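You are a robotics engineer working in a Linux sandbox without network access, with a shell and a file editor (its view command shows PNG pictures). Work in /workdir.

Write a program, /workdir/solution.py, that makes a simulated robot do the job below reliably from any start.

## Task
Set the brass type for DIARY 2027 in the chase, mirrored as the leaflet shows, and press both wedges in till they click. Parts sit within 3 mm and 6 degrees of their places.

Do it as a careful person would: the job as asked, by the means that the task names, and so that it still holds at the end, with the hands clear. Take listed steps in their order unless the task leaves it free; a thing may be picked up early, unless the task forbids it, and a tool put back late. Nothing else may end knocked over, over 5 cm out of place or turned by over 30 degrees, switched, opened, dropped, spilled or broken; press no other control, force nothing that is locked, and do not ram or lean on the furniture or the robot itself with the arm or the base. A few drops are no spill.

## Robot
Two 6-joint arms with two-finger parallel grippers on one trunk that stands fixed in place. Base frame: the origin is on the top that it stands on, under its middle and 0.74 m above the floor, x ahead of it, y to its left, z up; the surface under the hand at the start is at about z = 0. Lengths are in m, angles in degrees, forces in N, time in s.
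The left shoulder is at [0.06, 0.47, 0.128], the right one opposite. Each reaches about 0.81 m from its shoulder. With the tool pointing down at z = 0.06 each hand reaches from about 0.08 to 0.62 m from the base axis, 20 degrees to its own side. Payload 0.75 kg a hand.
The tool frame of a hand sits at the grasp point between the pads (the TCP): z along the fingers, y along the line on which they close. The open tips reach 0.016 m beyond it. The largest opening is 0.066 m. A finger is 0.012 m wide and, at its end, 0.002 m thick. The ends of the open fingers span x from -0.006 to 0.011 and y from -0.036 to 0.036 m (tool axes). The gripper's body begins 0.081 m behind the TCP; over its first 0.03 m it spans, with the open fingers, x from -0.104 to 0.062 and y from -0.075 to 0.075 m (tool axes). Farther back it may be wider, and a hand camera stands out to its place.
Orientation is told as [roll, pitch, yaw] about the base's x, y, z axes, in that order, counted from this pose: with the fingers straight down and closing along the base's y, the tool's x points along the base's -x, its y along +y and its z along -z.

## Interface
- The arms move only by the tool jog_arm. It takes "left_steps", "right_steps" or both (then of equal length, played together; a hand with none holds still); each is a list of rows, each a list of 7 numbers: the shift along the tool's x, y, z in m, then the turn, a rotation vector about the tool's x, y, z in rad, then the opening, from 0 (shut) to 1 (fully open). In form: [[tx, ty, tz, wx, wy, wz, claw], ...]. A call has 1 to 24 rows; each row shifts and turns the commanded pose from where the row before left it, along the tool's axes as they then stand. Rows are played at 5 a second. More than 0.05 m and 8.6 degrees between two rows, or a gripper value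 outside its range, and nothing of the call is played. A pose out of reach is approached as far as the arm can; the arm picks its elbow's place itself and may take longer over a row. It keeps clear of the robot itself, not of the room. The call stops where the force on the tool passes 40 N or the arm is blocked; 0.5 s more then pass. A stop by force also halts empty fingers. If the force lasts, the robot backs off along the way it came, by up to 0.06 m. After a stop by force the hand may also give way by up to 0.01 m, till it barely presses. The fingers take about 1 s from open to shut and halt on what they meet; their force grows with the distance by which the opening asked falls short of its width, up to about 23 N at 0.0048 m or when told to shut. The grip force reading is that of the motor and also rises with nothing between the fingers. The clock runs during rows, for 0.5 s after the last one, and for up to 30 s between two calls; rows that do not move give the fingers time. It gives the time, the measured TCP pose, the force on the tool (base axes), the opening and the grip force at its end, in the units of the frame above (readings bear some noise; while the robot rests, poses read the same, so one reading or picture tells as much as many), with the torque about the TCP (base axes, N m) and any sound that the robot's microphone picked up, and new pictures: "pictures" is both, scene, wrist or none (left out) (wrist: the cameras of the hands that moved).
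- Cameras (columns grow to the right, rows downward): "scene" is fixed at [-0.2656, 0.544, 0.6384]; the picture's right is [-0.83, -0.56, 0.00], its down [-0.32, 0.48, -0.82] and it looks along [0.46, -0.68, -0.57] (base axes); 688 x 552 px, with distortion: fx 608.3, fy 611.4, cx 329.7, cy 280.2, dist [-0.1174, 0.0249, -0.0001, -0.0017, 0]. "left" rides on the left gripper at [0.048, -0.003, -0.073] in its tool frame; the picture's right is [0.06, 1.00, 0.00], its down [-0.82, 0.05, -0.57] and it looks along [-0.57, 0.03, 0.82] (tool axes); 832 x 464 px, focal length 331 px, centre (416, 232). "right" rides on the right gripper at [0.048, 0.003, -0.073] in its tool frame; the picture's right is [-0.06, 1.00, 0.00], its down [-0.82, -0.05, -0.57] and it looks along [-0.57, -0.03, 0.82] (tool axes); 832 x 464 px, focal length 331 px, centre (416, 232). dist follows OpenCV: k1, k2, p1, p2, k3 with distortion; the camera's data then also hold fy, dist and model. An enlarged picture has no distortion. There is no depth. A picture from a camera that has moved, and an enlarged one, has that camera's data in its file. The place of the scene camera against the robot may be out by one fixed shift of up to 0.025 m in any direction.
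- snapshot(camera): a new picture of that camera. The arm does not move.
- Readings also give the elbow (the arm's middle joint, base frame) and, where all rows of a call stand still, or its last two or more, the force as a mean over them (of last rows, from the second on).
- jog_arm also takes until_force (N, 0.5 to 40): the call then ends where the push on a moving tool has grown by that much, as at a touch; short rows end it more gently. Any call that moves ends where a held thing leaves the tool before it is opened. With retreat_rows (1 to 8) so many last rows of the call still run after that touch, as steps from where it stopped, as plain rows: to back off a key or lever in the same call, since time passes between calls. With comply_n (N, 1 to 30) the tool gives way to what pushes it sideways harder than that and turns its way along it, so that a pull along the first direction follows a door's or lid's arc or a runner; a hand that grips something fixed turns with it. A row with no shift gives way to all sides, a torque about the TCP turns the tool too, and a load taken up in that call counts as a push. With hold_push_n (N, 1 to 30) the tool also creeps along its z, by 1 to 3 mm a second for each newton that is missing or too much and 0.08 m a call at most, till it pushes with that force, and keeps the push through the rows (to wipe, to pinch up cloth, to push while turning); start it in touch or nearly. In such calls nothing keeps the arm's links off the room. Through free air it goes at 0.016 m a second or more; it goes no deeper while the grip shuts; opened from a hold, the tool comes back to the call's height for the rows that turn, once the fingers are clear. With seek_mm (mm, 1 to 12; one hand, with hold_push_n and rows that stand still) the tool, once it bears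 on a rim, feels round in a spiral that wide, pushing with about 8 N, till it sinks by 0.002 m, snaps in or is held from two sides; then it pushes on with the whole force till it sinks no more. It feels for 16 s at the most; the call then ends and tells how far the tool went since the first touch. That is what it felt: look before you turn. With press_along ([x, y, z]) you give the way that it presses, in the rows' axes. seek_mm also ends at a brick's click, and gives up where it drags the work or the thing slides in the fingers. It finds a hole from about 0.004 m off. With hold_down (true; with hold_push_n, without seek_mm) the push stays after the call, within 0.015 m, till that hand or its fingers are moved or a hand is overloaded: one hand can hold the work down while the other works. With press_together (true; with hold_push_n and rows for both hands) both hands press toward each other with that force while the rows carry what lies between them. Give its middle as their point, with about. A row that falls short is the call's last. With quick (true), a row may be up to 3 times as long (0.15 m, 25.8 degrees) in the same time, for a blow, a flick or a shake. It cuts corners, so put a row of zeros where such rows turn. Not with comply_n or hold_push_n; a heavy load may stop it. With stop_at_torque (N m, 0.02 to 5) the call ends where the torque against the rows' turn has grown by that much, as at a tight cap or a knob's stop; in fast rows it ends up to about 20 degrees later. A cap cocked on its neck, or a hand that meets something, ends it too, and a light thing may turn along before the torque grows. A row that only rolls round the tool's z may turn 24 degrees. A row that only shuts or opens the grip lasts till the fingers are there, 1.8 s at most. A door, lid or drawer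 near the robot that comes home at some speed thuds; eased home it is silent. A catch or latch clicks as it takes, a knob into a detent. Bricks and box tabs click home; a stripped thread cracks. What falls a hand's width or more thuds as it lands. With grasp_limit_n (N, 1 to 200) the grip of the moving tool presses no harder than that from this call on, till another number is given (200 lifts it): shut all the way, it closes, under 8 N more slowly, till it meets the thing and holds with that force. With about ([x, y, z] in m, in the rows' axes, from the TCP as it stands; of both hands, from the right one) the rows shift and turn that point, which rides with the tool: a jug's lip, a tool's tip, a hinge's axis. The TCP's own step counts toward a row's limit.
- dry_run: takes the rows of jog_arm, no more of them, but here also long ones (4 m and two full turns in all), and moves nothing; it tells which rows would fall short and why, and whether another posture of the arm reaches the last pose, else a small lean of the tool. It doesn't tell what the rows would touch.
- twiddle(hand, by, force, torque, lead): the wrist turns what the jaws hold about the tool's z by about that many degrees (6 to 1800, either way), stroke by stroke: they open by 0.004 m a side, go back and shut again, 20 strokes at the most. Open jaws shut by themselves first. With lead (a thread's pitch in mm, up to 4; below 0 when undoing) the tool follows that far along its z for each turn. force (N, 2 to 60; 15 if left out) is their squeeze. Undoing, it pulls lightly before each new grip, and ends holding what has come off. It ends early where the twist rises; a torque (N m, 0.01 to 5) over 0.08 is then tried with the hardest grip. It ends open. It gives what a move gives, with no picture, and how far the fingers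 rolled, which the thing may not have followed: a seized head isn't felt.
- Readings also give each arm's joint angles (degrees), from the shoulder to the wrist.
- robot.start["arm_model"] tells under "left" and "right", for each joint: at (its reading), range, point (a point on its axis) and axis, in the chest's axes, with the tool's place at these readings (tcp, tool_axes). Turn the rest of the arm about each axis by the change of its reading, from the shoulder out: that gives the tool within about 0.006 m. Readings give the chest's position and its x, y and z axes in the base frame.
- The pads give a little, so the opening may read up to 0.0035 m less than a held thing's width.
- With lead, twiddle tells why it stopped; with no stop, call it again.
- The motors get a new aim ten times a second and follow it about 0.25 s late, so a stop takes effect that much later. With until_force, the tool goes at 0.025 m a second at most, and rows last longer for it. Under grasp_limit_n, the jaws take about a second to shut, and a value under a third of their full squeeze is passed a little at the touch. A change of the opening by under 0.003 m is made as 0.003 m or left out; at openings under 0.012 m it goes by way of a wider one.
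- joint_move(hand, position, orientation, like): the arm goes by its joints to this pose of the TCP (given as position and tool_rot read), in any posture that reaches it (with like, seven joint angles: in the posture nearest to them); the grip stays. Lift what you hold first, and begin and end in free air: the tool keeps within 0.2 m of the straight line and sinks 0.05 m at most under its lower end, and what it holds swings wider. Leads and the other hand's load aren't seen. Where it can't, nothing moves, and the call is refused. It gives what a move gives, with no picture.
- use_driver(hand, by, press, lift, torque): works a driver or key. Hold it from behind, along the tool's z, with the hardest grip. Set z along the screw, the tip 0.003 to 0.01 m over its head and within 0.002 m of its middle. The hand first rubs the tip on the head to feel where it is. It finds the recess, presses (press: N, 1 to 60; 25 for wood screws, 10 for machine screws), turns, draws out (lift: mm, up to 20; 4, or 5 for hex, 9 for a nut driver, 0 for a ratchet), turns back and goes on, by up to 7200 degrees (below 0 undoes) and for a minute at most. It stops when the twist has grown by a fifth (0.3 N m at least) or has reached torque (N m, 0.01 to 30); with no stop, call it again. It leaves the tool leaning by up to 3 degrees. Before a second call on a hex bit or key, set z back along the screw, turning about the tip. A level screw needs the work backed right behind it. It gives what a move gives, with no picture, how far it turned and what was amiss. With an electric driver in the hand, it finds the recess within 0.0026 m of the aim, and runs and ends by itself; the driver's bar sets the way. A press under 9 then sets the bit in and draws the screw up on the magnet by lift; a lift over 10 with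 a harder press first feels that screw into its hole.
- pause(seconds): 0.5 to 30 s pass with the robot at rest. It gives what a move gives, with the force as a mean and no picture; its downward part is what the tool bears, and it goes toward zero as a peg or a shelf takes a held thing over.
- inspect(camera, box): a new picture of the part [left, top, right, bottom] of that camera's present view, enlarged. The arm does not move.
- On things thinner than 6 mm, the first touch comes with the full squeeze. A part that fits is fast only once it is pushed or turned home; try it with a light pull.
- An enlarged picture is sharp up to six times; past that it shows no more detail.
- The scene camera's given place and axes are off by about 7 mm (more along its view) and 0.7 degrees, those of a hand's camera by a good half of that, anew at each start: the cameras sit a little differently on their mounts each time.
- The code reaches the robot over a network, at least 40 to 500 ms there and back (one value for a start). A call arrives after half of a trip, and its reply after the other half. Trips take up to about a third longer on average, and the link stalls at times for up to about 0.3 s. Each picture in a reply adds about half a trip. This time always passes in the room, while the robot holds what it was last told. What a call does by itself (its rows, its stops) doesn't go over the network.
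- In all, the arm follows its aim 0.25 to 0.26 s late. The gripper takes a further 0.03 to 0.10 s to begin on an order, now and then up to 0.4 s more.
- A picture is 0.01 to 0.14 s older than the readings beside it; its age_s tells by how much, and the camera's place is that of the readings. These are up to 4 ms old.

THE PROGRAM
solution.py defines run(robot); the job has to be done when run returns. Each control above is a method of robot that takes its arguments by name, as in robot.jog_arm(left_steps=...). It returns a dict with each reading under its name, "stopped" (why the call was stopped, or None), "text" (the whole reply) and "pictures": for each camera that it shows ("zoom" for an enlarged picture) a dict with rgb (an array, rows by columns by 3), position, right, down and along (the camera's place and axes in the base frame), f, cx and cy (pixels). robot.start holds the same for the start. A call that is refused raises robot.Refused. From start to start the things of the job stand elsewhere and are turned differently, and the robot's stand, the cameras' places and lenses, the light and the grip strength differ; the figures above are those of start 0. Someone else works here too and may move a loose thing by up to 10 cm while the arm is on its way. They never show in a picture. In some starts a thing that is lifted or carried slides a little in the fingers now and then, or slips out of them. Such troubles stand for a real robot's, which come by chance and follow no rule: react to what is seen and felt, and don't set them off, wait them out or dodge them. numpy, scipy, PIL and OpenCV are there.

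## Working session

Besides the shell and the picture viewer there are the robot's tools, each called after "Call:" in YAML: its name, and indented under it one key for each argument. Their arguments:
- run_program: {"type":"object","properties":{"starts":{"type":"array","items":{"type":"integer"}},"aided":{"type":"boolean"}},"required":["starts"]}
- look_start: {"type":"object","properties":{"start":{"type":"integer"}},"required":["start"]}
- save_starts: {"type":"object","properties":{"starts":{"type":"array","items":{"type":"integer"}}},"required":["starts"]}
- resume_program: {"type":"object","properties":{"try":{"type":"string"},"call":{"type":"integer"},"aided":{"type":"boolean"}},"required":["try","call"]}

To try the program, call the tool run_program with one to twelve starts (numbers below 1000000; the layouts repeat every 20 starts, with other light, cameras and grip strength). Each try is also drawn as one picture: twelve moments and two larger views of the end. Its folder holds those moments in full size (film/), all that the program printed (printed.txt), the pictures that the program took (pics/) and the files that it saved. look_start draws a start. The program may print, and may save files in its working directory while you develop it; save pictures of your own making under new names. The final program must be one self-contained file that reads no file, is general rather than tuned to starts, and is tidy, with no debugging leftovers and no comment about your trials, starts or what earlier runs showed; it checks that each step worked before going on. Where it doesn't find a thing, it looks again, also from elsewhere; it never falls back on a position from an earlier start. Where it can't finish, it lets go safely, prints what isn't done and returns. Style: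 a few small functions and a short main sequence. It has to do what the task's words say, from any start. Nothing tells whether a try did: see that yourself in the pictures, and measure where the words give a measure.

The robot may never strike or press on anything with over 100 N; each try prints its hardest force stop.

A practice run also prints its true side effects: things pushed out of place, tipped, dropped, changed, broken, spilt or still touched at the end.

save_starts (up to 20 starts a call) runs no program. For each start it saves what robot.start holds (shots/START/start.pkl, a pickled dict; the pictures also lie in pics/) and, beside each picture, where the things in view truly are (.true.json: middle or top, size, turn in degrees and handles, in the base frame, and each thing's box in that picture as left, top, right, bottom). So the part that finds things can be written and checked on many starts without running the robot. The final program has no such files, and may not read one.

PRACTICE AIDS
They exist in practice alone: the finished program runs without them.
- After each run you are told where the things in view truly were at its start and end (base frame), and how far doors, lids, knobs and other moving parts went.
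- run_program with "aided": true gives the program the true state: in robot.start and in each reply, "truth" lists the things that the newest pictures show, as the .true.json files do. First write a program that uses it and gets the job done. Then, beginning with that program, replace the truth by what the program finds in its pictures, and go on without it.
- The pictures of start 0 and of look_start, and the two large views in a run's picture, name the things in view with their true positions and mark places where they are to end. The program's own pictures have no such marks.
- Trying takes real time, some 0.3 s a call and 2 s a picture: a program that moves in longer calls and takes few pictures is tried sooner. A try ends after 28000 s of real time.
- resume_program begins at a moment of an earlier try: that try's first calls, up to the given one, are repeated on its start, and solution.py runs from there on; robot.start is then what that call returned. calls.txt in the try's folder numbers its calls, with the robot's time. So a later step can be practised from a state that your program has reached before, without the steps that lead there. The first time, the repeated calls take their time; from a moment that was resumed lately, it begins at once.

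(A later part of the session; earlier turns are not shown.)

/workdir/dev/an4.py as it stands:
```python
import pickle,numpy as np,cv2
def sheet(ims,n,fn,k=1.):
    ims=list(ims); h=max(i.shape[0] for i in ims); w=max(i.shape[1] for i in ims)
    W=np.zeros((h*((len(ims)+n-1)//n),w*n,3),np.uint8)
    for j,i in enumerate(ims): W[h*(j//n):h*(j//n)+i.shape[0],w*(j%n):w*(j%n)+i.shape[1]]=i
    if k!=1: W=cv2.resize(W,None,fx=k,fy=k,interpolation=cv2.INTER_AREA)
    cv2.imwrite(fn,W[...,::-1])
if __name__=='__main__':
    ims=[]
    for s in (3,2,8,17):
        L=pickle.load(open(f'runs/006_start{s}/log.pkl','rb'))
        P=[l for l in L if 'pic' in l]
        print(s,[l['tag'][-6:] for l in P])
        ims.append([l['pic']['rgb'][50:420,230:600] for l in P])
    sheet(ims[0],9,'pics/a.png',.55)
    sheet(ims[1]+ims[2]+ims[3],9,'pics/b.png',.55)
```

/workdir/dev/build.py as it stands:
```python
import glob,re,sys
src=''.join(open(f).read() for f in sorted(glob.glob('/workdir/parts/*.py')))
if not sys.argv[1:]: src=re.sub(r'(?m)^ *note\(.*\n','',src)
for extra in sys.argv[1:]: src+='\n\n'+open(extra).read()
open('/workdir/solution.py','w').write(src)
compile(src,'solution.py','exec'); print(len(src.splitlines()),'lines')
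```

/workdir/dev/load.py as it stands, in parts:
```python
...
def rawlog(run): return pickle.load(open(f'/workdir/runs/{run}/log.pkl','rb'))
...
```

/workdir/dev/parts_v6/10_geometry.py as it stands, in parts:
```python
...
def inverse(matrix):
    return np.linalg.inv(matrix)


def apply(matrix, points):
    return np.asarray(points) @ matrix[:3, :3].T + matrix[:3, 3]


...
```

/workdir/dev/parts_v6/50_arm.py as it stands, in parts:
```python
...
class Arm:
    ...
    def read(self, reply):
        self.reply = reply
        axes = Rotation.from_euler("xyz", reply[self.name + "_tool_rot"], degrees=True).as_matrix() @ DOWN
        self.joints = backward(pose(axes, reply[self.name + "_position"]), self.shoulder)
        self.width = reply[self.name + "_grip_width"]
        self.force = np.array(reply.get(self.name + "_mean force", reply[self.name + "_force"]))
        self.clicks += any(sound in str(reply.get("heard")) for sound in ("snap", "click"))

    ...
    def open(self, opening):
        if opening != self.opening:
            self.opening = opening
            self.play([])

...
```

View /workdir/pics/a.png

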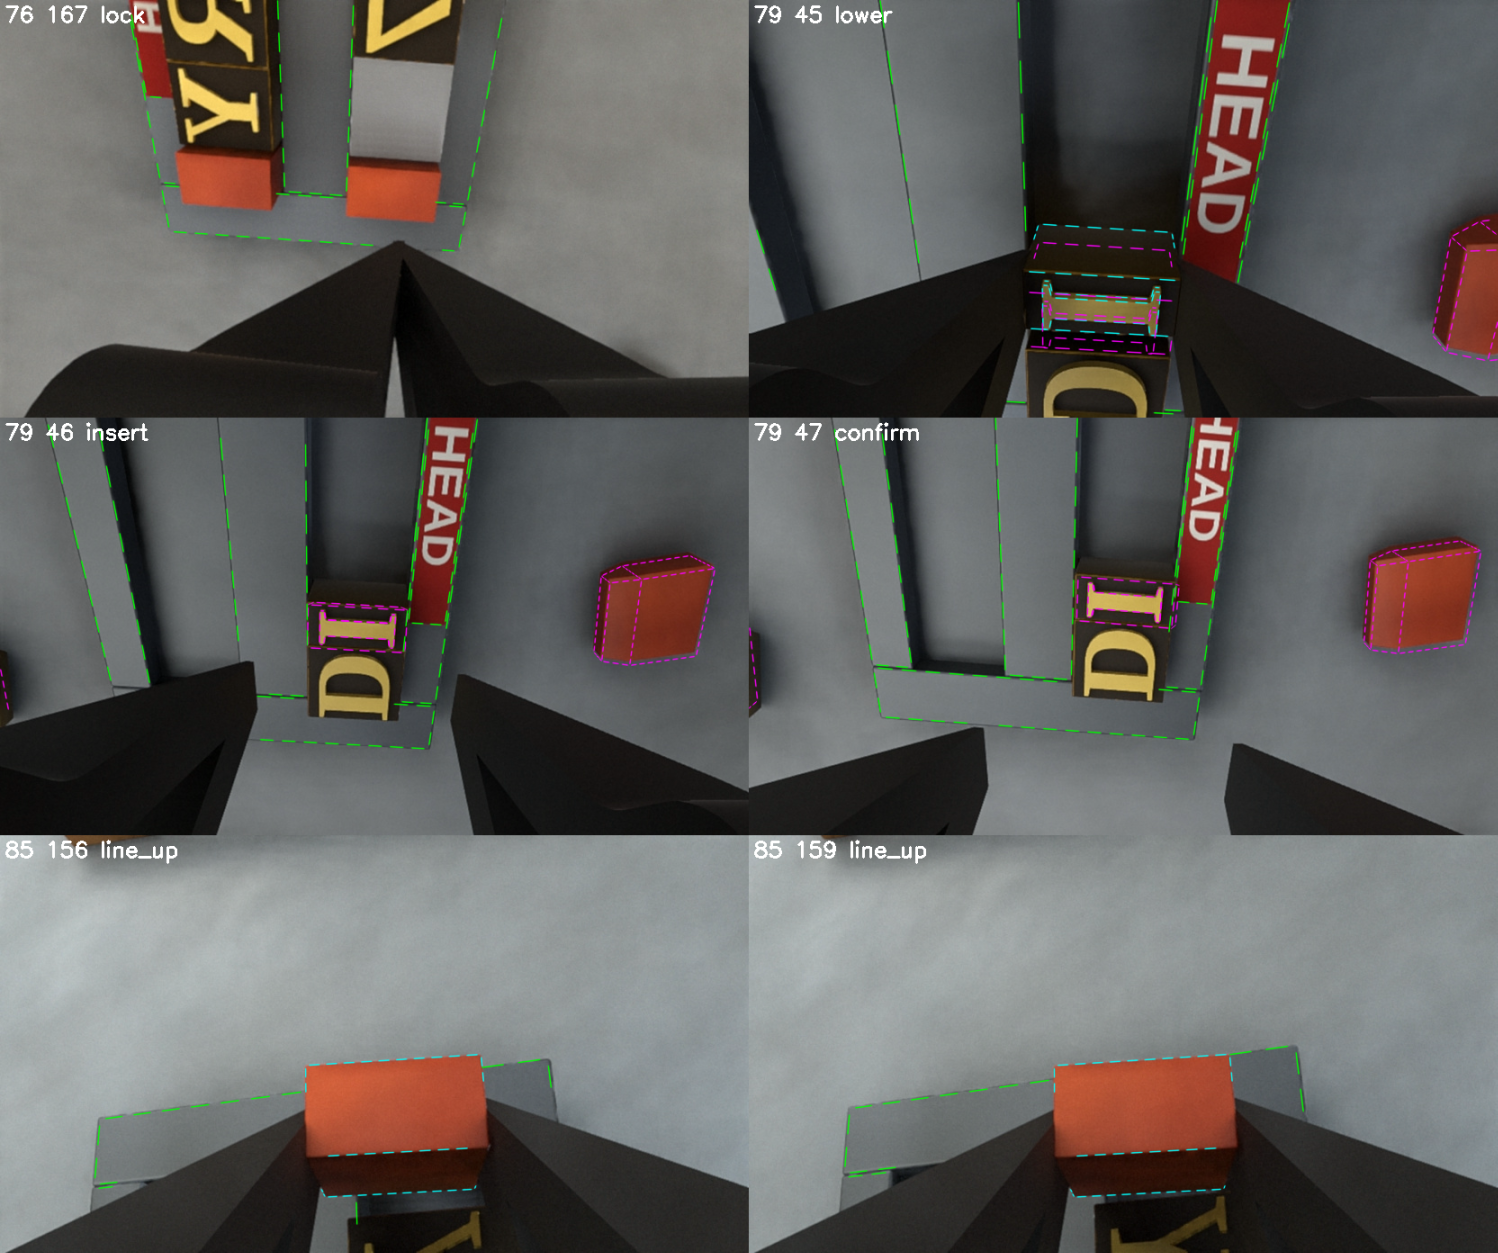

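```bash
cd /workdir && cat > dev/t49.py <<'EOF'
exec(open('/workdir/dev/load.py').read())
L=rawlog(sys.argv[1]); lo,hi=map(int,sys.argv[2:4]); M=L[-1]['moves']
for p,m in zip(M,M[1:]):
    if lo<=m['pic']<=hi: print(m['pic'],m['chain'][2][:8].ljust(8),np.round(apply(inverse(L[m['pic']-1]['chase']),m['grip'][:3,3])*1e3,1),np.round(m['force']),'dq',np.round(np.degrees(m['joints']-p['joints']),1),'dc',np.round(np.degrees(m['command']-p['command']),1),'lag',np.round(np.degrees(m['joints']-m['command']),1))
print(np.round(np.degrees(m['joints'])))
EOF
python dev/t49.py 027_start85 152 157; python dev/t49.py 027_start85 171 171;  grep -A60 -m1 TROUBLE runs/027_start85/notes.txt | tail -24 | grep -E "lower|error|placed"| cut -c1-150
```

```text
152 settle   [-49.6  22.9  57.6] [-3. -4.  1.] dq [ 2.2  5.8 -5.5  1.8 -1.7  0.4] dc [ 2.7  5.6 -6.4  0.9 -1.8  1.6] lag [ 0.1  0.7  0.9  0.6 -0.3 -1.1]
153 settle   [-48.6  21.4  42.4] [1. 1. 2.] dq [ 0.1  1.5  0.7  2.6 -0.8 -3.5] dc [ 0.   1.5  1.5  2.8 -0.9 -3.9] lag [ 0.2  0.7  0.1  0.4 -0.3 -0.8]
154 move     [-47.4  21.7  37.3] [0. 1. 1.] dq [-0.2  0.5  0.4  1.3 -0.  -1.5] dc [-0.3  0.5  0.3  0.9 -0.2 -1. ] lag [ 0.3  0.7  0.2  0.8 -0.1 -1.3]
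154 move     [-48.1  27.1  38.5] [-3. -3.  1.] dq [-0.5  0.5 -1.3 -1.1  0.8  1. ] dc [-0.6  0.6 -2.  -0.8  1.2  0.7] lag [ 0.3  0.6  0.8  0.5 -0.5 -1. ]
154 move     [-48.6  26.5  37.7] [3. 3. 1.] dq [ 0.7 -0.7  1.6  2.  -2.9 -3.9] dc [ 1.1 -2.5  2.5  1.8 -3.3 -3.9] lag [-0.   2.4 -0.   0.8 -0.  -1. ]
154 insert   [-49.   23.7  82. ] [-0. -0. -2.] dq [ 0.2 -4.6 -1.7 -8.2  2.6 10.1] dc [ 0.  -4.9 -2.9 -7.9  3.4  9.9] lag [ 0.2  2.7  1.2  0.5 -0.8 -0.8]
154 travel   [-17.9  19.7  73.7] [ 3.  4. -2.] dq [-2.5 -2.8  6.5  3.3  2.1 -3.9] dc [-2.8 -2.8  7.2  3.5  2.1 -4. ] lag [ 0.5  2.6  0.5  0.3 -0.8 -0.7]
155 settle   [-47.7  22.4  57.1] [-2. -3.  1.] dq [ 2.4  5.3 -5.7 -0.1 -2.3  1.7] dc [ 2.7  7.6 -6.7 -0.4 -2.7  2.4] lag [ 0.1  0.3  1.4  0.5 -0.5 -1.4]
156 settle   [-48.8  21.3  42.7] [1. 0. 2.] dq [ 0.   1.8  0.2  2.9 -0.4 -3.2] dc [ 0.   1.7  1.1  2.8 -0.4 -3.4] lag [ 0.1  0.4  0.5  0.7 -0.5 -1.2]
157 move     [-49.4  22.4  38. ] [-2. -2.  1.] dq [-0.2  0.9 -0.6  0.   0.6 -0.1] dc [-0.3  0.6 -0.8  0.6  0.5 -0.7] lag [ 0.3  0.7  0.6  0.1 -0.4 -0.5]
157 move     [-49.3  27.2  38.5] [-3. -3.  1.] dq [-0.4  0.3 -0.8 -0.6  0.4  0.1] dc [-0.6  0.6 -1.1 -0.7  0.6  0.6] lag [ 0.4  0.5  0.9  0.3 -0.7 -1. ]
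157 move     [-50.3  26.9  38.5] [2. 2. 1.] dq [ 0.8 -0.8  1.6  1.9 -3.1 -3.3] dc [ 1.  -2.6  2.4  1.7 -3.3 -3.9] lag [ 0.2  2.3  0.1  0.5 -0.4 -0.5]
157 insert   [-50.5  26.2  80.8] [-0. -0. -2.] dq [-0.  -4.2 -1.9 -7.9  2.7  9.8] dc [ 0.  -4.8 -3.  -8.4  3.1 10.8] lag [ 0.2  2.9  1.3  0.9 -0.8 -1.5]
157 travel   [-17.5  20.9  73.1] [ 3.  4. -2.] dq [-2.8 -3.   7.   4.1  2.6 -5.2] dc [-3.  -3.1  8.1  4.4  2.5 -5.5] lag [ 0.4  3.   0.1  0.6 -0.6 -1.2]
[ -1. -26. 117.  -2.  87.  -1.]
171 move     [-47.   21.9  36.6] [1. 0. 2.] dq [ 0.2  0.3  0.3  0.6 -1.  -0.7] dc [ 0.3  0.4  1.1  1.4 -1.1 -1.7] lag [ 0.2  0.4  0.4  0.4 -0.3 -0.8]
171 move     [-47.4  22.   36.4] [ 1. -0.  3.] dq [-0.   0.1  0.   0.5 -0.  -0.5] dc [ 0.   0.2  0.   0.3 -0.1 -0.3] lag [ 0.2  0.3  0.4  0.6 -0.3 -1. ]
171 move     [-47.7  22.4  35.9] [ 1. -0.  4.] dq [ 0.   0.1 -0.   0.3 -0.1 -0.3] dc [-0.   0.2  0.   0.3 -0.1 -0.3] lag [ 0.2  0.2  0.3  0.6 -0.4 -1. ]
171 move     [-47.3  26.4  35.4] [-3. -3.  1.] dq [-0.4  0.4 -0.9 -1.3  0.5  1.4] dc [-0.7  0.3 -1.9 -1.7  1.   1.8] lag [ 0.5  0.4  1.4  1.  -0.8 -1.4]
171 move     [-47.9  25.5  33.9] [ 3.  3. -0.] dq [ 0.7 -0.6  1.5  1.9 -2.7 -3.9] dc [ 0.9 -2.5  2.4  2.  -3.  -4.1] lag [ 0.3  2.3  0.5  1.  -0.5 -1.2]
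171 move     [-48.   26.4  35.5] [-4. -4.  1.] dq [-0.7  0.8 -2.  -2.5  3.   4.2] dc [-1.   2.6 -2.6 -2.1  3.1  4.2] lag [ 0.6  0.4  1.1  0.6 -0.6 -1.2]
171 move     [-48.5  25.7  33.5] [2. 1. 1.] dq [ 0.7 -0.5  1.5  1.8 -2.6 -3.3] dc [ 1.  -2.6  2.6  2.1 -3.1 -4.2] lag [ 0.2  2.6  0.   0.4 -0.1 -0.2]
171 move     [-48.6  26.5  34.9] [-5. -3.  1.] dq [-0.7  0.7 -1.6 -1.5  2.7  3.2] dc [-1.1  2.7 -2.8 -2.2  3.2  4.4] lag [ 0.7  0.5  1.2  1.1 -0.6 -1.4]
171 move     [-48.1  25.7  33.9] [ 3.  3. -1.] dq [ 0.7 -0.9  2.   2.2 -3.1 -4. ] dc [ 1.1 -2.7  2.8  2.2 -3.2 -4.4] lag [ 0.3  2.4  0.4  1.  -0.5 -1. ]
171 insert   [-47.1  25.4  76.4] [-0. -0. -2.] dq [ 0.1 -4.6 -1.5 -8.3  2.3 10.2] dc [ 0.  -4.8 -2.6 -8.1  2.9 10.2] lag [ 0.4  2.6  1.6  0.8 -1.1 -1. ]
171 travel   [-17.6  20.8  70.7] [ 3.  3. -2.] dq [-2.5 -2.8  6.2  3.9  2.4 -4.6] dc [-2.8 -2.8  7.   4.   2.6 -4.7] lag [ 0.6  2.6  0.8  0.7 -1.3 -1. ]
[ -1. -26. 117.  -2.  87.  -1.]
   lower -1 [-0.7  5. ] [-0.2  2.2  7.4 -6.6  0.   0. ] [ 1.17 -0.87  0.94]
   lower -1 [-3.   9.7] [-1.2  3.1  9.9 -8.9 -0.2  0.3] [-3.95 -3.71  1.49]
   lower -1 [-0.7  5. ] [-1.5  2.7  9.8 -6.4  0.4  0.1] [1.86 0.7  1.56]
   lower -1 [-4.   9.7] [-1.8  4.  11.  -8.7  0.1  0.3] [-3.18 -3.27  0.96]
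   lower -1 [-0.7  5. ] [-2.4  2.9 10.5 -5.9  0.7  0.1] [3.78 4.11 0.96]
   error [-0.45 -0.48 -0.49  0.11 -0.17  0.05]
   lower -1 [4.  9.7] [-0.2 -3.2 11.2 -8.9  0.   0.3] [-0.47 -0.32  3.01]
   lower -1 [4.  8.2] [-1.2 -2.6 11.  -9.1  0.4  0.1] [-0.22  0.11  2.91]
   lower -1 [4.  6.7] [-1.3 -2.5 10.9 -8.9  0.6  0.3] [0.51 1.22 4.55]
   lower -1 [-2.   9.7] [-0.5  2.8 10.5 -9.1  0.2  0.3] [-3.22 -3.45  0.6 ]
   lower -1 [-0.7  5. ] [-1.4  1.1  6.8 -6.4  0.4 -0.1] [ 2.95  3.25 -0.37]
   lower -1 [0. 3.] [-1.8  0.1  6.5 -0.1  0.5 -0.3] [3.31 3.97 0.21]
   placed 178 wedge 0.67 [-0.1  0.3  0.8  0.  -0.1  1.4]
```

```bash
cd /workdir && ls && ls dev dev/parts && wc -l dev/parts/*.py && cat dev/build.py
```

```text
dev
lay.py
parts
pics
runs
shots
solution.py
start0
dev:
an1.py
an10.py
an11.py
an12.py
an13.py
an2.py
an3.py
an4.py
an5.py
an6.py
an7.py
an8.py
an9.py
base0.py
base1.py
build.py
calib.pkl
chasefits.pkl
chasefits2.pkl
ed.py
glyphims.pkl
glyphs.pkl
kin0.py
lo.py
load.py
logging.inc
ls.py
m.py
m2.py
mkglyphs.py
mkstate.py
p_back.py
p_drop.py
p_dry.py
p_dry2.py
p_exam.py
p_knock.py
p_mix.py
p_press.py
p_ramp.py
p_steer.py
p_survey.py
parts_v1
parts_v2
parts_v3
parts_v4
parts_v5
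parts_v6
plot.py
selfhits.pkl
state.inc
t1.py
t10.py
t11.py
t12.py
t13.py
t14.py
t15.py
t16.py
t17.py
t18.py
t19.py
t2.py
t20.py
t21.py
t22.py
t23.py
t24.py
t25.py
t26.py
t27.py
t28.py
t29.py
t3.py
t30.py
t31.py
t32.py
t33.py
t34.py
t35.py
t36.py
t37.py
t38.py
t39.py
t4.py
t40.py
t41.py
t42.py
t43.py
t44.py
t45.py
t46.py
t47.py
t48.py
t49.py
t5.py
t6.py
t7.py
t8.py
t9.py
v.py
vis0.py
w.pyls: cannot access 'dev/parts': No such file or directory
```

```bash
cd /workdir && wc -l parts/*.py && cat dev/build.py && cat dev/logging.inc && cp -r parts dev/parts_v7
```

```text
   13 parts/00_head.py
   63 parts/10_geometry.py
   34 parts/15_faces.py
  109 parts/20_shapes.py
  131 parts/30_fit.py
   51 parts/40_kinematics.py
  109 parts/45_room.py
  195 parts/50_arm.py
   75 parts/60_chase.py
   53 parts/62_plan_view.py
  150 parts/64_pieces.py
  185 parts/70_bench.py
  135 parts/72_examine.py
  126 parts/80_plan.py
  300 parts/85_handle.py
  102 parts/87_fallen.py
  144 parts/90_main.py
 1975 total
import glob,re,sys
src=''.join(open(f).read() for f in sorted(glob.glob('/workdir/parts/*.py')))
if not sys.argv[1:]: src=re.sub(r'(?m)^ *note\(.*\n','',src)
for extra in sys.argv[1:]: src+='\n\n'+open(extra).read()
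open('/workdir/solution.py','w').write(src)
compile(src,'solution.py','exec'); print(len(src.splitlines()),'lines')
import pickle,time,traceback,sys
LOG=[]; MOVES=[]; TAG=['']; NOTES=open('notes.txt','w')
np.set_printoptions(suppress=True,linewidth=200)
U=np.repeat([1e3,1/DEG],3)
def show(T): return np.round(np.r_[T[:3,3]*1e3,Rotation.from_matrix(T[:3,:3]).as_euler('xyz',degrees=True)],1)
import warnings; warnings.filterwarnings('ignore',message='Gimbal')
def note(*a): print(*a,file=NOTES,flush=True)
BENCH=[]
_init=Bench.__init__
def init(self,robot): _init(self,robot); BENCH.append(self)
Bench.__init__=init
def chain():
    f=sys._getframe(2); out=[]
    while f and f.f_code.co_name!='run': out.append(f.f_code.co_name); f=f.f_back
    return out
_look=Arm.look
def look(self,*a,**k):
    v=_look(self,*a,**k); v.number=len(LOG); b=BENCH[0]; c=chain()
    LOG.append(dict(tag='survey' if 'survey_views' in c else 'tour' if 'tour_chase' in c else c[0],chain=c,h=self.name,pic=dict(rgb=cv2.imencode('.jpg',v.rgb,[1,95,cv2.IMWRITE_JPEG_SAMPLING_FACTOR,cv2.IMWRITE_JPEG_SAMPLING_FACTOR_444])[1],f=v.f,cx=v.centre[0]+.5,cy=v.centre[1]+.5),joints=v.joints,width=v.width,mount=self.mount,offsets=self.offsets.copy(),tip=self.tip,time=self.reply['time_s'],
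        chase=b.chase,held=self.held and self.held.name,in_hand=getattr(self,'in_hand',None),placed=[(p.name,p.pose) for p in b.placed],loose=[(p.name,p.pose) for p in b.loose]))
    return v
Arm.look=look
_play=Arm.play
def play(self,*a,**k):
    try: return _play(self,*a,**k)
    finally:
        r=self.reply
        MOVES.append(dict(h=self.name,opening=self.opening,chain=chain(),command=self.command.copy(),joints=self.joints.copy(),grip=self.grip(),force=self.force,torque=r[self.name+'_ft_torque'],width=self.width,gf=r[self.name+'_grasp_force'],time=r['time_s'],stopped=r['stopped'],lag=self.lag.terms.copy(),pic=len(LOG),extra={k:v for k,v in r.items() if not k.startswith(('left','right','chest','pictures','text','time','stopped'))}))
        odd=[l for l in r['text'].splitlines() if not l.startswith(('left','right','chest','time'))]
        if odd and odd!=getattr(self,'odd',None): note('   TEXT',round(r['time_s']),odd)
        self.odd=odd
Arm.play=play
def dump(**k):
    with open('log.pkl','wb') as f: pickle.dump(LOG+[dict(tag='end',moves=MOVES,**k)],f)
_run=run
def run(robot):
    try: _run(robot)
    except Exception: traceback.print_exc(file=NOTES); print(traceback.format_exc()[-600:])
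    finally:
        b=BENCH[0]; NOTES.flush(); dump(chase=b.chase,trays=b.trays,leaflet=b.leaflet,placed=[(p.name,p.pose) for p in b.placed])
        print('placed',len(b.placed),'clicks',[a.clicks for a in b.arms])
```

```bash
cd /workdir && cp solution.py /tmp/dev_solution_027.py && python dev/build.py && wc solution.py && sed -n 1,420p solution.py
```

```text
1958 lines
 1958 12420 96172 solution.py
"""Sets DIARY 2027 in the chase and locks both lines with their wedges."""
import collections
import contextlib
import functools
import itertools
from types import SimpleNamespace

import cv2
import numpy as np
from numpy.linalg import norm
from scipy.optimize import least_squares
from scipy.spatial import ConvexHull
from scipy.spatial.transform import Rotation


# ---------------------------------------------------------------- geometry

MM = 1e-3
DEG = np.pi / 180
X, Y, Z = np.eye(3)


def pose(rotation=np.eye(3), position=(0, 0, 0)):
    matrix = np.zeros(np.shape(rotation)[:-2] + (4, 4))
    matrix[..., :3, :3], matrix[..., :3, 3], matrix[..., 3, 3] = rotation, position, 1
    return matrix


def rotation_of(vector):
    return cv2.Rodrigues(np.asarray(vector, float))[0]


def vector_of(matrix):
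    return Rotation.from_matrix(matrix[:3, :3]).as_rotvec()


def shift(x=0.0, y=0.0, z=0.0):
    return pose(position=(x, y, z))


def turn(axis, angle):
    return pose(rotation_of(axis * angle))


def inverse(matrix):
    return np.linalg.inv(matrix)


def apply(matrix, points):
    return np.asarray(points) @ matrix[:3, :3].T + matrix[:3, 3]


def nudge(matrix, step):
    """Shifts a pose by step[:3] and turns it about its own origin by step[3:]."""
    return pose(rotation_of(step[3:]) @ matrix[:3, :3], matrix[:3, 3] + step[:3])


def step_between(a, b):
    return np.r_[b[:3, 3] - a[:3, 3], vector_of(b @ inverse(a))]


def gap_between(a, b):
    step = step_between(a, b)
    return norm(step[:3]), norm(step[3:])


def unit(vectors):
    return vectors / np.maximum(norm(vectors, axis=-1, keepdims=True), 1e-12)


def heading(matrix):
    return np.arctan2(matrix[1, 0], matrix[0, 0])


def corners(low, high):
    return np.array(list(itertools.product(*zip(low, high))))


# ---------------------------------------------------------------- the type faces

# Outlines of the mirrored faces in tenths of a millimetre; a slash begins a counter.
FACES = {
    "D": "91,93 1,93 -23,91 -48,84 -60,77 -71,68 -81,54 -87,35 -91,16 -91,-11 -88,-30 -84,-47 -77,-60 -65,-74 "
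         "-50,-84 -24,-92 -1,-93 91,-93 90,-83 68,-79 67,-73 68,79 91,83 / 25,79 24,-77 5,-78 -13,-77 -27,-70 "
         "-34,-62 -41,-48 -47,-17 -47,11 -42,35 -34,57 -21,70 -4,77",
    "I": "-40,93 -40,83 -19,80 -19,-79 -40,-83 -40,-93 40,-93 40,-83 19,-79 19,79 40,83 40,93",
    "A": "-18,93 -78,-78 -91,-83 -91,-93 -16,-93 -16,-83 -35,-79 -19,-31 43,-31 61,-80 39,-83 39,-93 91,-93 91,-83 "
         "78,-79 18,93 / 12,65 39,-15 -12,-16",
    "R": "91,93 49,93 -10,93 -33,87 -43,82 -53,74 -59,64 -63,48 -62,29 -60,19 -57,12 -48,0 -29,-11 -63,-64 -72,-77 "
         "-91,-83 -91,-93 -37,-93 10,-15 28,-15 29,-79 8,-83 8,-93 89,-93 88,-83 69,-79 69,78 90,82 / -11,73 6,78 "
         "29,77 29,1 -1,2 -12,6 -18,13 -21,22 -23,34 -22,57 -18,67",
    "Y": "-86,93 -85,83 -69,80 -62,66 -58,57 -55,51 -21,-20 -21,-79 -48,-83 -47,-93 43,-93 43,-83 17,-79 17,-20 "
         "67,79 85,83 86,93 1,93 1,83 22,80 -14,2 -50,79 -30,83 -29,93",
    "2": "66,88 24,93 -12,92 -35,87 -48,81 -61,71 -68,57 -69,41 -66,25 -58,10 -43,-5 39,-62 -73,-62 -74,-93 73,-93 "
         "74,-67 17,-21 -3,-2 -14,17 -18,31 -19,43 -18,56 -12,69 -2,76 10,80 28,79 42,74 50,49 66,45",
    "0": "0,93 -16,92 -31,87 -44,80 -55,70 -63,57 -69,38 -74,5 -71,-28 -66,-48 -60,-63 -51,-75 -38,-84 -24,-90 "
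         "-5,-93 17,-91 31,-87 44,-80 55,-70 63,-56 69,-38 74,-5 72,21 69,40 63,57 55,70 45,80 32,88 17,92 / 0,80 "
         "7,79 14,73 20,59 23,29 24,-8 22,-41 18,-65 10,-78 -1,-80 -7,-78 -13,-72 -20,-54 -23,-22 -23,18 -21,45 "
         "-16,67 -8,78",
    "7": "-73,93 -73,82 16,-93 57,-93 -39,63 51,62 59,39 73,39 73,93",
    "E": "-70,93 -70,45 -58,43 -57,51 -54,77 -24,78 16,78 16,10 -29,10 -33,30 -45,30 -45,-28 -33,-27 -29,-6 16,-6 "
         "16,-77 -12,-78 -61,-77 -63,-70 -69,-41 -81,-41 -79,-93 81,-93 81,-83 59,-79 58,80 80,83 81,93",
    "P": "-15,92 -31,90 -47,86 -55,81 -65,74 -71,64 -76,48 -76,27 -71,8 -62,-5 -50,-14 -34,-18 -19,-21 11,-20 11,-79 "
         "-18,-83 -18,-93 73,-93 74,-83 53,-79 53,79 75,82 76,90 / -18,75 -6,77 11,77 11,-4 -9,-4 -18,-1 -26,5 "
         "-31,15 -34,36 -32,57 -27,68",
    "6": "-60,88 -60,45 -45,45 -39,71 -18,80 -4,78 7,71 15,57 22,36 25,14 2,19 -20,20 -41,15 -57,7 -67,-4 -73,-23 "
         "-73,-47 -68,-63 -59,-76 -51,-81 -41,-87 -25,-92 3,-93 17,-91 32,-86 47,-77 56,-67 65,-51 71,-33 73,-11 "
         "73,11 70,30 63,50 54,65 44,74 30,84 14,90 -2,93 -20,93 / 24,0 24,-30 21,-49 16,-65 11,-73 4,-79 -6,-80 "
         "-14,-77 -21,-70 -25,-49 -25,-26 -21,-10 -14,-2 -5,3 9,3",
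}


# ---------------------------------------------------------------- shapes

ANY = np.zeros(3)
DARKER = np.array([-0.4, -0.4, -0.2])
LESS_RED = np.array([-1.0, 1.0, 0.0])
CHASE_HALF = np.array([70.5, 48, 10]) * MM
CHASE_BARS = np.array([(-70.5, -54.5, -48, 48), (54.5, 70.5, -48, 48), (-54.5, 54.5, -48, -36),
                       (-54.5, 54.5, -10, 10), (-54.5, 54.5, 36, 48)]) * MM
SLOT_END, SLOT_SIDE, SLOT_FLOOR, RIM = 54.5 * MM, 23 * MM, 10 * MM, 20 * MM
LINES = {SLOT_SIDE: ("D", "I", "A", "R", "Y"), -SLOT_SIDE: ("2", "0", "2", "7", "quad")}


def edge_rows(a, b, left, right, outline, crease, length, weight=1.0):
    """Cuts an edge into short pieces.

    Seen from outside, the face with the normal `left` lies to the left of a -> b. `outline` and
    `crease` say how the colour changes on leaving that face, when one face or both are in view.
    """
    a, b = np.asarray(a, float), np.asarray(b, float)
    count = max(1, round(norm(b - a) / length))
    along = (b - a) / count
    return [np.r_[a + along * (k + 0.5), along, left, right, outline, crease, weight * min(1, norm(along) / length)]
            for k in range(count)]


def ring(points):
    return zip(points, np.roll(points, -1, 0))


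def rectangle(x0, x1, y0, y1, z):
    return np.array([[x0, y0, z], [x1, y0, z], [x1, y1, z], [x0, y1, z]])


def flat_edges(points, contrast, length, weight=1.0):
    return [row for a, b in ring(points) for row in edge_rows(a, b, Z, Z, contrast, contrast, length, weight)]


def chase_shape():
    """The top of the chase: two end bars, three long bars and the HEAD label."""
    bevel = np.array([1, -1, 1, -1]) * 0.45 * MM
    rows = flat_edges(rectangle(-30, 30, 37, 47, 20.1) * MM, LESS_RED, 5 * MM)
    for bar in CHASE_BARS:
        rows += flat_edges(rectangle(*bar + bevel, RIM), DARKER, 7 * MM)
    return SimpleNamespace(edges=np.array(rows), faint=0.02, slack=0.2 * MM)


def solid_edges(points, outline, crease, length, weight=1.0):
    """The edges of the convex body that has these corners."""
    hull = ConvexHull(points)
    normals = hull.equations[:, :3]
    rows = []
    for face, others in enumerate(hull.neighbors):
        for k, other in enumerate(others):
            if other > face and normals[face] @ normals[other] < 0.999:
                a, b = points[np.delete(hull.simplices[face], k)]
                if np.cross(normals[face], b - a) @ (points[hull.simplices[face, k]] - a) < 0:
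                    a, b = b, a
                rows += edge_rows(a, b, normals[face], normals[other], outline, crease, length, weight)
    return rows


def type_shape(name):
    rings = [np.array([point.split(",") for point in text.split()], float) / 10 for text in FACES[name].split("/")]
    half = np.array([round(np.ptp(rings[0][:, 0]) * 2) / 4 + 1.5, 12.5, 11.5]) * MM
    face, shoulder = 11.5 * MM, 10 * MM
    rows = []
    for a, b in itertools.chain(*[ring(points * MM) for points in rings]):
        wall = unit(np.cross(np.r_[b - a, 0], Z))
        rows += edge_rows(np.r_[a, face], np.r_[b, face], Z, wall, DARKER, DARKER, 3 * MM)
        rows += edge_rows(np.r_[b, shoulder], np.r_[a, shoulder], wall, wall, DARKER, DARKER, 3 * MM, 0.3)
    x, y = half[:2] / MM - [0.3, 0.1]
    body = np.r_[rectangle(-x, x, -y, y, 9.5), rectangle(-x, x, -y, y, -10.7),
                 rectangle(0.8 - x, x - 0.8, 0.8 - y, y - 0.8, -11.5)] * MM
    rows += solid_edges(body, ANY, ANY, 4 * MM, 0.6)
    turns = [0, np.pi] if name in "I0" else [0]
    return SimpleNamespace(edges=np.array(rows), faint=0.03, slack=0.16 * MM, half=half, rings=rings,
                           twins=[turn(Z, angle) for angle in turns], core=(body[4] + 0.4 * MM, body[2] - 0.3 * MM))


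def quad_shape():
    half = np.array([12, 12.5, 10]) * MM
    rows = solid_edges(corners(-half, half), ANY, ANY, 4 * MM)
    return SimpleNamespace(edges=np.array(rows), faint=0.008, slack=0.2 * MM, half=half,
                           twins=[np.eye(4)] + [turn(axis, np.pi) for axis in (X, Y, Z)])


def wedge_shape():
    body = np.r_[rectangle(-7, 7, -12.5, 12.5, 13), rectangle(-7, 7, -12.5, 12.5, -6),
                 rectangle(-3.5, 3.5, -11.65, 11.65, -13)] * MM
    edges = np.array(solid_edges(body, LESS_RED, ANY, 2.5 * MM))
    return SimpleNamespace(edges=edges, faint=0.02, slack=0.12 * MM, half=np.array([7, 12.5, 13]) * MM,
                           twins=[np.eye(4), turn(Z, np.pi)])


def finger_shape(opening):
    """The outline of both fingertips as a hand's camera sees it, about the middle of the tips."""
    outline = np.array([[-14.1, 2.5, -25], [-5.1, 0, 0], [5.1, 0, 0], [5.1, 1.5, 0], [8.9, 10.5, -20]]) * MM
    rows = []
    for side in (1, -1):
        points = (outline + [0, opening / 2 - 0.15 * MM, 0]) * [1, side, 1]
        for a, b, weight in zip(points, points[1:], (0.5, 2, 2, 0.2)):
            rows += edge_rows(a, b, X - Z, X - Z, side * DARKER, side * DARKER, 2 * MM, weight)
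    return SimpleNamespace(edges=np.array(rows), faint=0.05, slack=0.1 * MM)


SHAPES = {name: type_shape(name) for name in FACES}
SHAPES.update(quad=quad_shape(), wedge=wedge_shape(), chase=chase_shape(), brass=SimpleNamespace(half=np.full(3, 13 * MM)))


# ---------------------------------------------------------------- fitting shapes to pictures

class View:
    """A hand camera's picture, its colours as log ratios, and that camera's pose in the base frame."""

    def __init__(self, picture, camera):
        self.rgb, self.f, self.camera = picture["rgb"], picture["f"], camera
        self.centre = np.array([picture["cx"], picture["cy"]]) - 0.5
        self.smooth = cv2.GaussianBlur(self.rgb.astype(np.float32), (0, 0), 0.7)
        self.log = np.log(self.smooth + 20)
        self.free = np.ones(self.rgb.shape[:2], np.uint8)
        ratios = -np.diff(np.log(cv2.GaussianBlur(self.smooth, (0, 0), 0.7) + 8), axis=2)
        neutral = (np.abs(ratios).max(2) < 0.22) & (self.smooth[..., 1] > 65)
        cast = np.median(ratios[neutral][::7], axis=0) if neutral.sum() > 3000 else 0
        self.redness, self.yellowness = np.moveaxis(ratios - cast, 2, 0)
        self.grey = np.maximum(np.abs(self.redness), np.abs(self.yellowness)) < 0.2
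        self.brass, self.red = self.yellowness - self.redness > 0.24, self.redness - 0.6 * self.yellowness > 0.42

    def pixel(self, points):
        """Pixels of points that are given in the camera's frame."""
        return points[..., :2] / np.maximum(points[..., 2:], 1e-4) * self.f + self.centre

    def on_plane(self, pixels, height):
        flat = (np.asarray(pixels, float) - self.centre) / self.f
        rays = np.concatenate([flat, np.ones_like(flat[..., :1])], -1) @ self.camera[:3, :3].T
        eye = self.camera[:3, 3]
        return eye + rays * (height - eye[2]) / np.minimum(rays[..., 2:], -1e-3)

    def shows(self, spot, radius):
        """Tells whether a cube about a point of the base frame is all in the free part of the picture."""
        pixels = self.pixel(apply(inverse(self.camera), spot + corners([-radius] * 3, [radius] * 3)))
        return sample(self.free, np.clip(pixels, -9, 9999), cv2.INTER_NEAREST).all()

    def fill(self, mask, points, value):
        """Paints on a mask the outline round some points of the camera's frame."""
        cv2.fillConvexPoly(mask, cv2.convexHull(self.pixel(points).astype(np.int32)), value)


def sample(image, pixels, mode=cv2.INTER_LINEAR):
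    grid = pixels.reshape(len(pixels), -1, 2).astype(np.float32)
    return cv2.remap(image, grid, None, mode).reshape(pixels.shape[:-1] + image.shape[2:])


def behind(points, box):
    """Tells which points of the camera's frame lie behind a box (pose, low, high)."""
    to_box = inverse(box[0])
    eye = to_box[:3, 3]
    rays = apply(to_box, points) - eye + 1e-12
    crossings = np.array([(box[1] - eye) / rays, (box[2] - eye) / rays])
    enter, leave = crossings.min(0).max(1), crossings.max(0).min(1)
    return (enter < leave) & (enter < 1) & (leave > 0)


def visible_edges(view, shape, place, boxes):
    """Gives the middles, picture tangents, expected contrasts and weights of the edges in view."""
    middle, along, left, right, outline, crease = shape.edges[:, :18].reshape(-1, 6, 3).transpose(1, 0, 2)
    sight = unit(inverse(place)[:3, 3] - middle)
    sees_left, sees_right = (left * sight).sum(1) > 0.03, (right * sight).sum(1) > 0.03
    contrast = np.where((sees_left & sees_right)[:, None], crease, outline * np.where(sees_left, 1, -1)[:, None])
    points = apply(place, middle)
    tangent = view.pixel(apply(place, middle + along / 2)) - view.pixel(apply(place, middle - along / 2))
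    keep = (sees_left | sees_right) & (points[:, 2] > 0.02) & (norm(tangent, axis=1) > 0.4)
    keep &= sample(view.free, view.pixel(points), cv2.INTER_NEAREST) > 0
    for box in list(boxes) + ([(place, *shape.core)] if hasattr(shape, "core") else []):
        keep &= ~behind(points, box)
    return points[keep], tangent[keep], contrast[keep], shape.edges[keep, 18]


def edge_peaks(view, pixels, tangent, normal, contrast, reach, faint):
    """Looks across each edge for the steps in the picture that could be it."""
    pitch = max(0.5, reach / 30)
    across = np.arange(-int(reach / pitch) - 3, int(reach / pitch) + 4) * pitch
    grid = (pixels[:, None, None] + across[:, None, None] * normal[:, None, None]
            + np.linspace(-0.42, 0.42, 7)[:, None] * tangent[:, None, None])
    light = ((sample(view.smooth, grid) + 20) ** 2).mean(2)
    slope = np.gradient(light, pitch, axis=1) / cv2.blur(2 * light, (int(14 / pitch) | 1, 1))
    slope -= 0.7 * cv2.blur(slope, (int(12 / pitch) | 1, 1))
    energy = cv2.GaussianBlur((slope ** 2).mean(2), (int(4 / pitch) | 1, 1), 1 / pitch)
    signed = np.maximum((slope * contrast[:, None]).sum(2), 0)
    response = np.where(contrast.any(1)[:, None], signed, np.sqrt(energy))
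    clear = cv2.erode(sample(view.free, grid, cv2.INTER_NEAREST).min(2), np.ones((1, 7), np.uint8))
    before, here, after = response[:, :-2], response[:, 1:-1], response[:, 2:]
    strength = here / (here + faint) * ((here > before) & (here >= after)) * clear[:, 1:-1]
    offset = across[1:-1] + pitch * 0.5 * (before - after) / np.minimum(before - 2 * here + after, -1e-9)
    best = np.argsort(-strength, axis=1)[:, :5]
    return np.take_along_axis(offset, best, 1), np.take_along_axis(strength, best, 1) ** 2


def consensus(offset, strength, weight, jacobian, prior, pull, reach, floor, tries):
    """Finds, from many starts, the step of the pose that puts most edges on a peak."""
    rng = np.random.default_rng(0)
    spread = np.linalg.inv(prior + jacobian.T @ jacobian / len(jacobian) / (0.35 * reach) ** 2 * 3)
    steps = rng.multivariate_normal(np.zeros(6), spread, tries, method="cholesky")
    steps[0] = 0
    outer = (jacobian[:, :, None] * jacobian[:, None]).reshape(-1, 36)
    for width in np.geomspace(max(0.3 * reach, floor), floor, 7).tolist() + [floor] * 2:
        miss = offset - (steps @ jacobian.T)[..., None]
        fit = strength / (1 + (miss / width) ** 2) ** 2
        pick = fit.argmax(2)
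        trust = fit.max(2) * weight / width ** 2
        aim = offset[np.arange(len(offset)), pick]
        information = (trust @ outer).reshape(-1, 6, 6) + prior
        steps = np.linalg.solve(information, ((trust * aim) @ jacobian + prior @ pull)[..., None])[..., 0]
    support = (fit.max(2) * weight).sum(1)
    best = np.argmax(support - 0.5 * np.einsum("mi,ij,mj->m", steps - pull, prior, steps - pull))
    return steps[best], support[best], information[best]


def fit_shape(view, shape, guess, reach=3 * MM, spread=(10 * MM, 6 * DEG), boxes=(), tries=24):
    """Refines the pose of a shape in the camera's frame until its edges lie on those in the picture."""
    prior = np.diag(1 / np.repeat(spread, 3) ** 2) if np.size(spread) == 2 else spread
    found = SimpleNamespace(pose=guess, score=0.0, seen=0.0, information=prior)
    for reach in (reach, max(reach / 3, 0.8 * MM), 0.6 * MM):
        points, tangent, contrast, weight = visible_edges(view, shape, found.pose, boxes)
        if len(points) < 8:
            found.score = 0.0
            break
        normal = unit(tangent[:, ::-1] * [-1, 1])
        scale = view.f / points[:, 2].mean()
        pixels = max(reach * scale, 3.0)
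        offset, strength = edge_peaks(view, view.pixel(points), tangent, normal, contrast, pixels, shape.faint)
        slope = np.c_[normal, -(normal * points[:, :2]).sum(1) / points[:, 2]] * view.f / points[:, 2:]
        jacobian = np.c_[slope, np.cross(points - found.pose[:3, 3], slope)]
        step, support, found.information = consensus(
            offset, strength, weight, jacobian, prior, step_between(found.pose, guess),
            pixels, max(1.0, shape.slack * scale), tries)
        found.pose, found.score, found.seen = nudge(found.pose, step), support / weight.sum(), weight.sum()
        tries = max(1, tries // 4)
    return found


# ---------------------------------------------------------------- kinematics

UPPER_ARM, KINK, FOREARM, WRIST = np.hypot(0.3, 0.06), np.arctan2(0.06, 0.3), 0.3, 0.1997
JOINT_LOW = np.radians([-150, -95, 31, -110, 14, -168])
JOINT_HIGH = np.radians([150, 66, 168, 110, 121, 168])
JOINT_STIFFNESS = np.array([200, 200, 200, 60, 100, 60])
DOWN = np.diag([-1.0, 1.0, -1.0])
FULL_OPENING = 66 * MM
TIP = shift(3.5 * MM, 0, 15.7 * MM)


def spin(axis, angles):
    """Rotation matrices about one of the three axes, for an array of angles."""
    i, j = (axis + 1) % 3, (axis + 2) % 3
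    matrices = np.zeros(np.shape(angles) + (3, 3))
    matrices[..., axis, axis] = 1
    matrices[..., i, i] = matrices[..., j, j] = np.cos(angles)
    matrices[..., j, i] = np.sin(angles)
    matrices[..., i, j] = -np.sin(angles)
    return matrices


def forward(joints, shoulder):
    """Gives the tool's pose and the elbow's position."""
    q = np.moveaxis(joints, -1, 0)
    elbow = shoulder + (spin(2, q[0]) @ spin(1, q[1] + KINK))[..., 2] * UPPER_ARM
    forearm = spin(2, q[0]) @ spin(1, q[1] + q[2])
    axes = forearm @ spin(2, q[3]) @ spin(1, q[4]) @ spin(2, q[5])
    return pose(axes, elbow + forearm[..., 2] * FOREARM + axes[..., 2] * WRIST), elbow


def backward(tool, shoulder):
    """Gives the joints for a tool pose; out of reach, the elbow comes out straight."""
    x, y, z = np.moveaxis(tool[..., :3, 3] - WRIST * tool[..., :3, 2] - shoulder, -1, 0)
    bend = np.arccos(np.clip((x * x + y * y + z * z - UPPER_ARM ** 2 - FOREARM ** 2) / (2 * UPPER_ARM * FOREARM), -1, 1))
    lean = np.arctan2(np.hypot(x, y), z) - np.arctan2(FOREARM * np.sin(bend), UPPER_ARM + FOREARM * np.cos(bend))
    waist = np.arctan2(y, x)
    m = np.swapaxes(spin(2, waist) @ spin(1, lean + bend), -1, -2) @ tool[..., :3, :3]
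    return np.stack([waist, lean - KINK, bend + KINK, np.arctan2(m[..., 1, 2], m[..., 0, 2]),
                     np.arccos(np.clip(m[..., 2, 2], -1, 1)), np.arctan2(m[..., 2, 1], -m[..., 2, 0])], -1)


def leeway(joints):
    """The angle that is left to the nearest joint limit."""
    return np.minimum(joints - JOINT_LOW, JOINT_HIGH - joints).min(-1)


def eased(count):
    return (1 - np.cos(np.linspace(0, np.pi, count + 1)[1:])) / 2


# ---------------------------------------------------------------- keeping clear of things

def block(frame, half, radius=0.0):
    """An obstacle: a box about a pose, rounded off by a radius."""
    return SimpleNamespace(pose=frame, half=np.array(half, float), radius=radius)


def fixtures():
    """The table, the post in the middle of the robot and the two arm bases."""
    blocks = [block(shift(0.3, 0, -0.5), [1, 1, 0.5]), block(shift(0, 0, 0.03), [0, 0, 0.045], 0.047),
              block(shift(0, 0, 0.1) @ turn(Y, -18 * DEG) @ shift(z=0.3), [0, 0, 0.3], 0.03)]
    for y in (0.47, -0.47):
        blocks += [block(shift(0.06, y, 0.06), [0, 0, 0.06], 0.065), block(shift(0.06, y), [0, 0, 0], 0.09)]
    return blocks


def base_margins():
```

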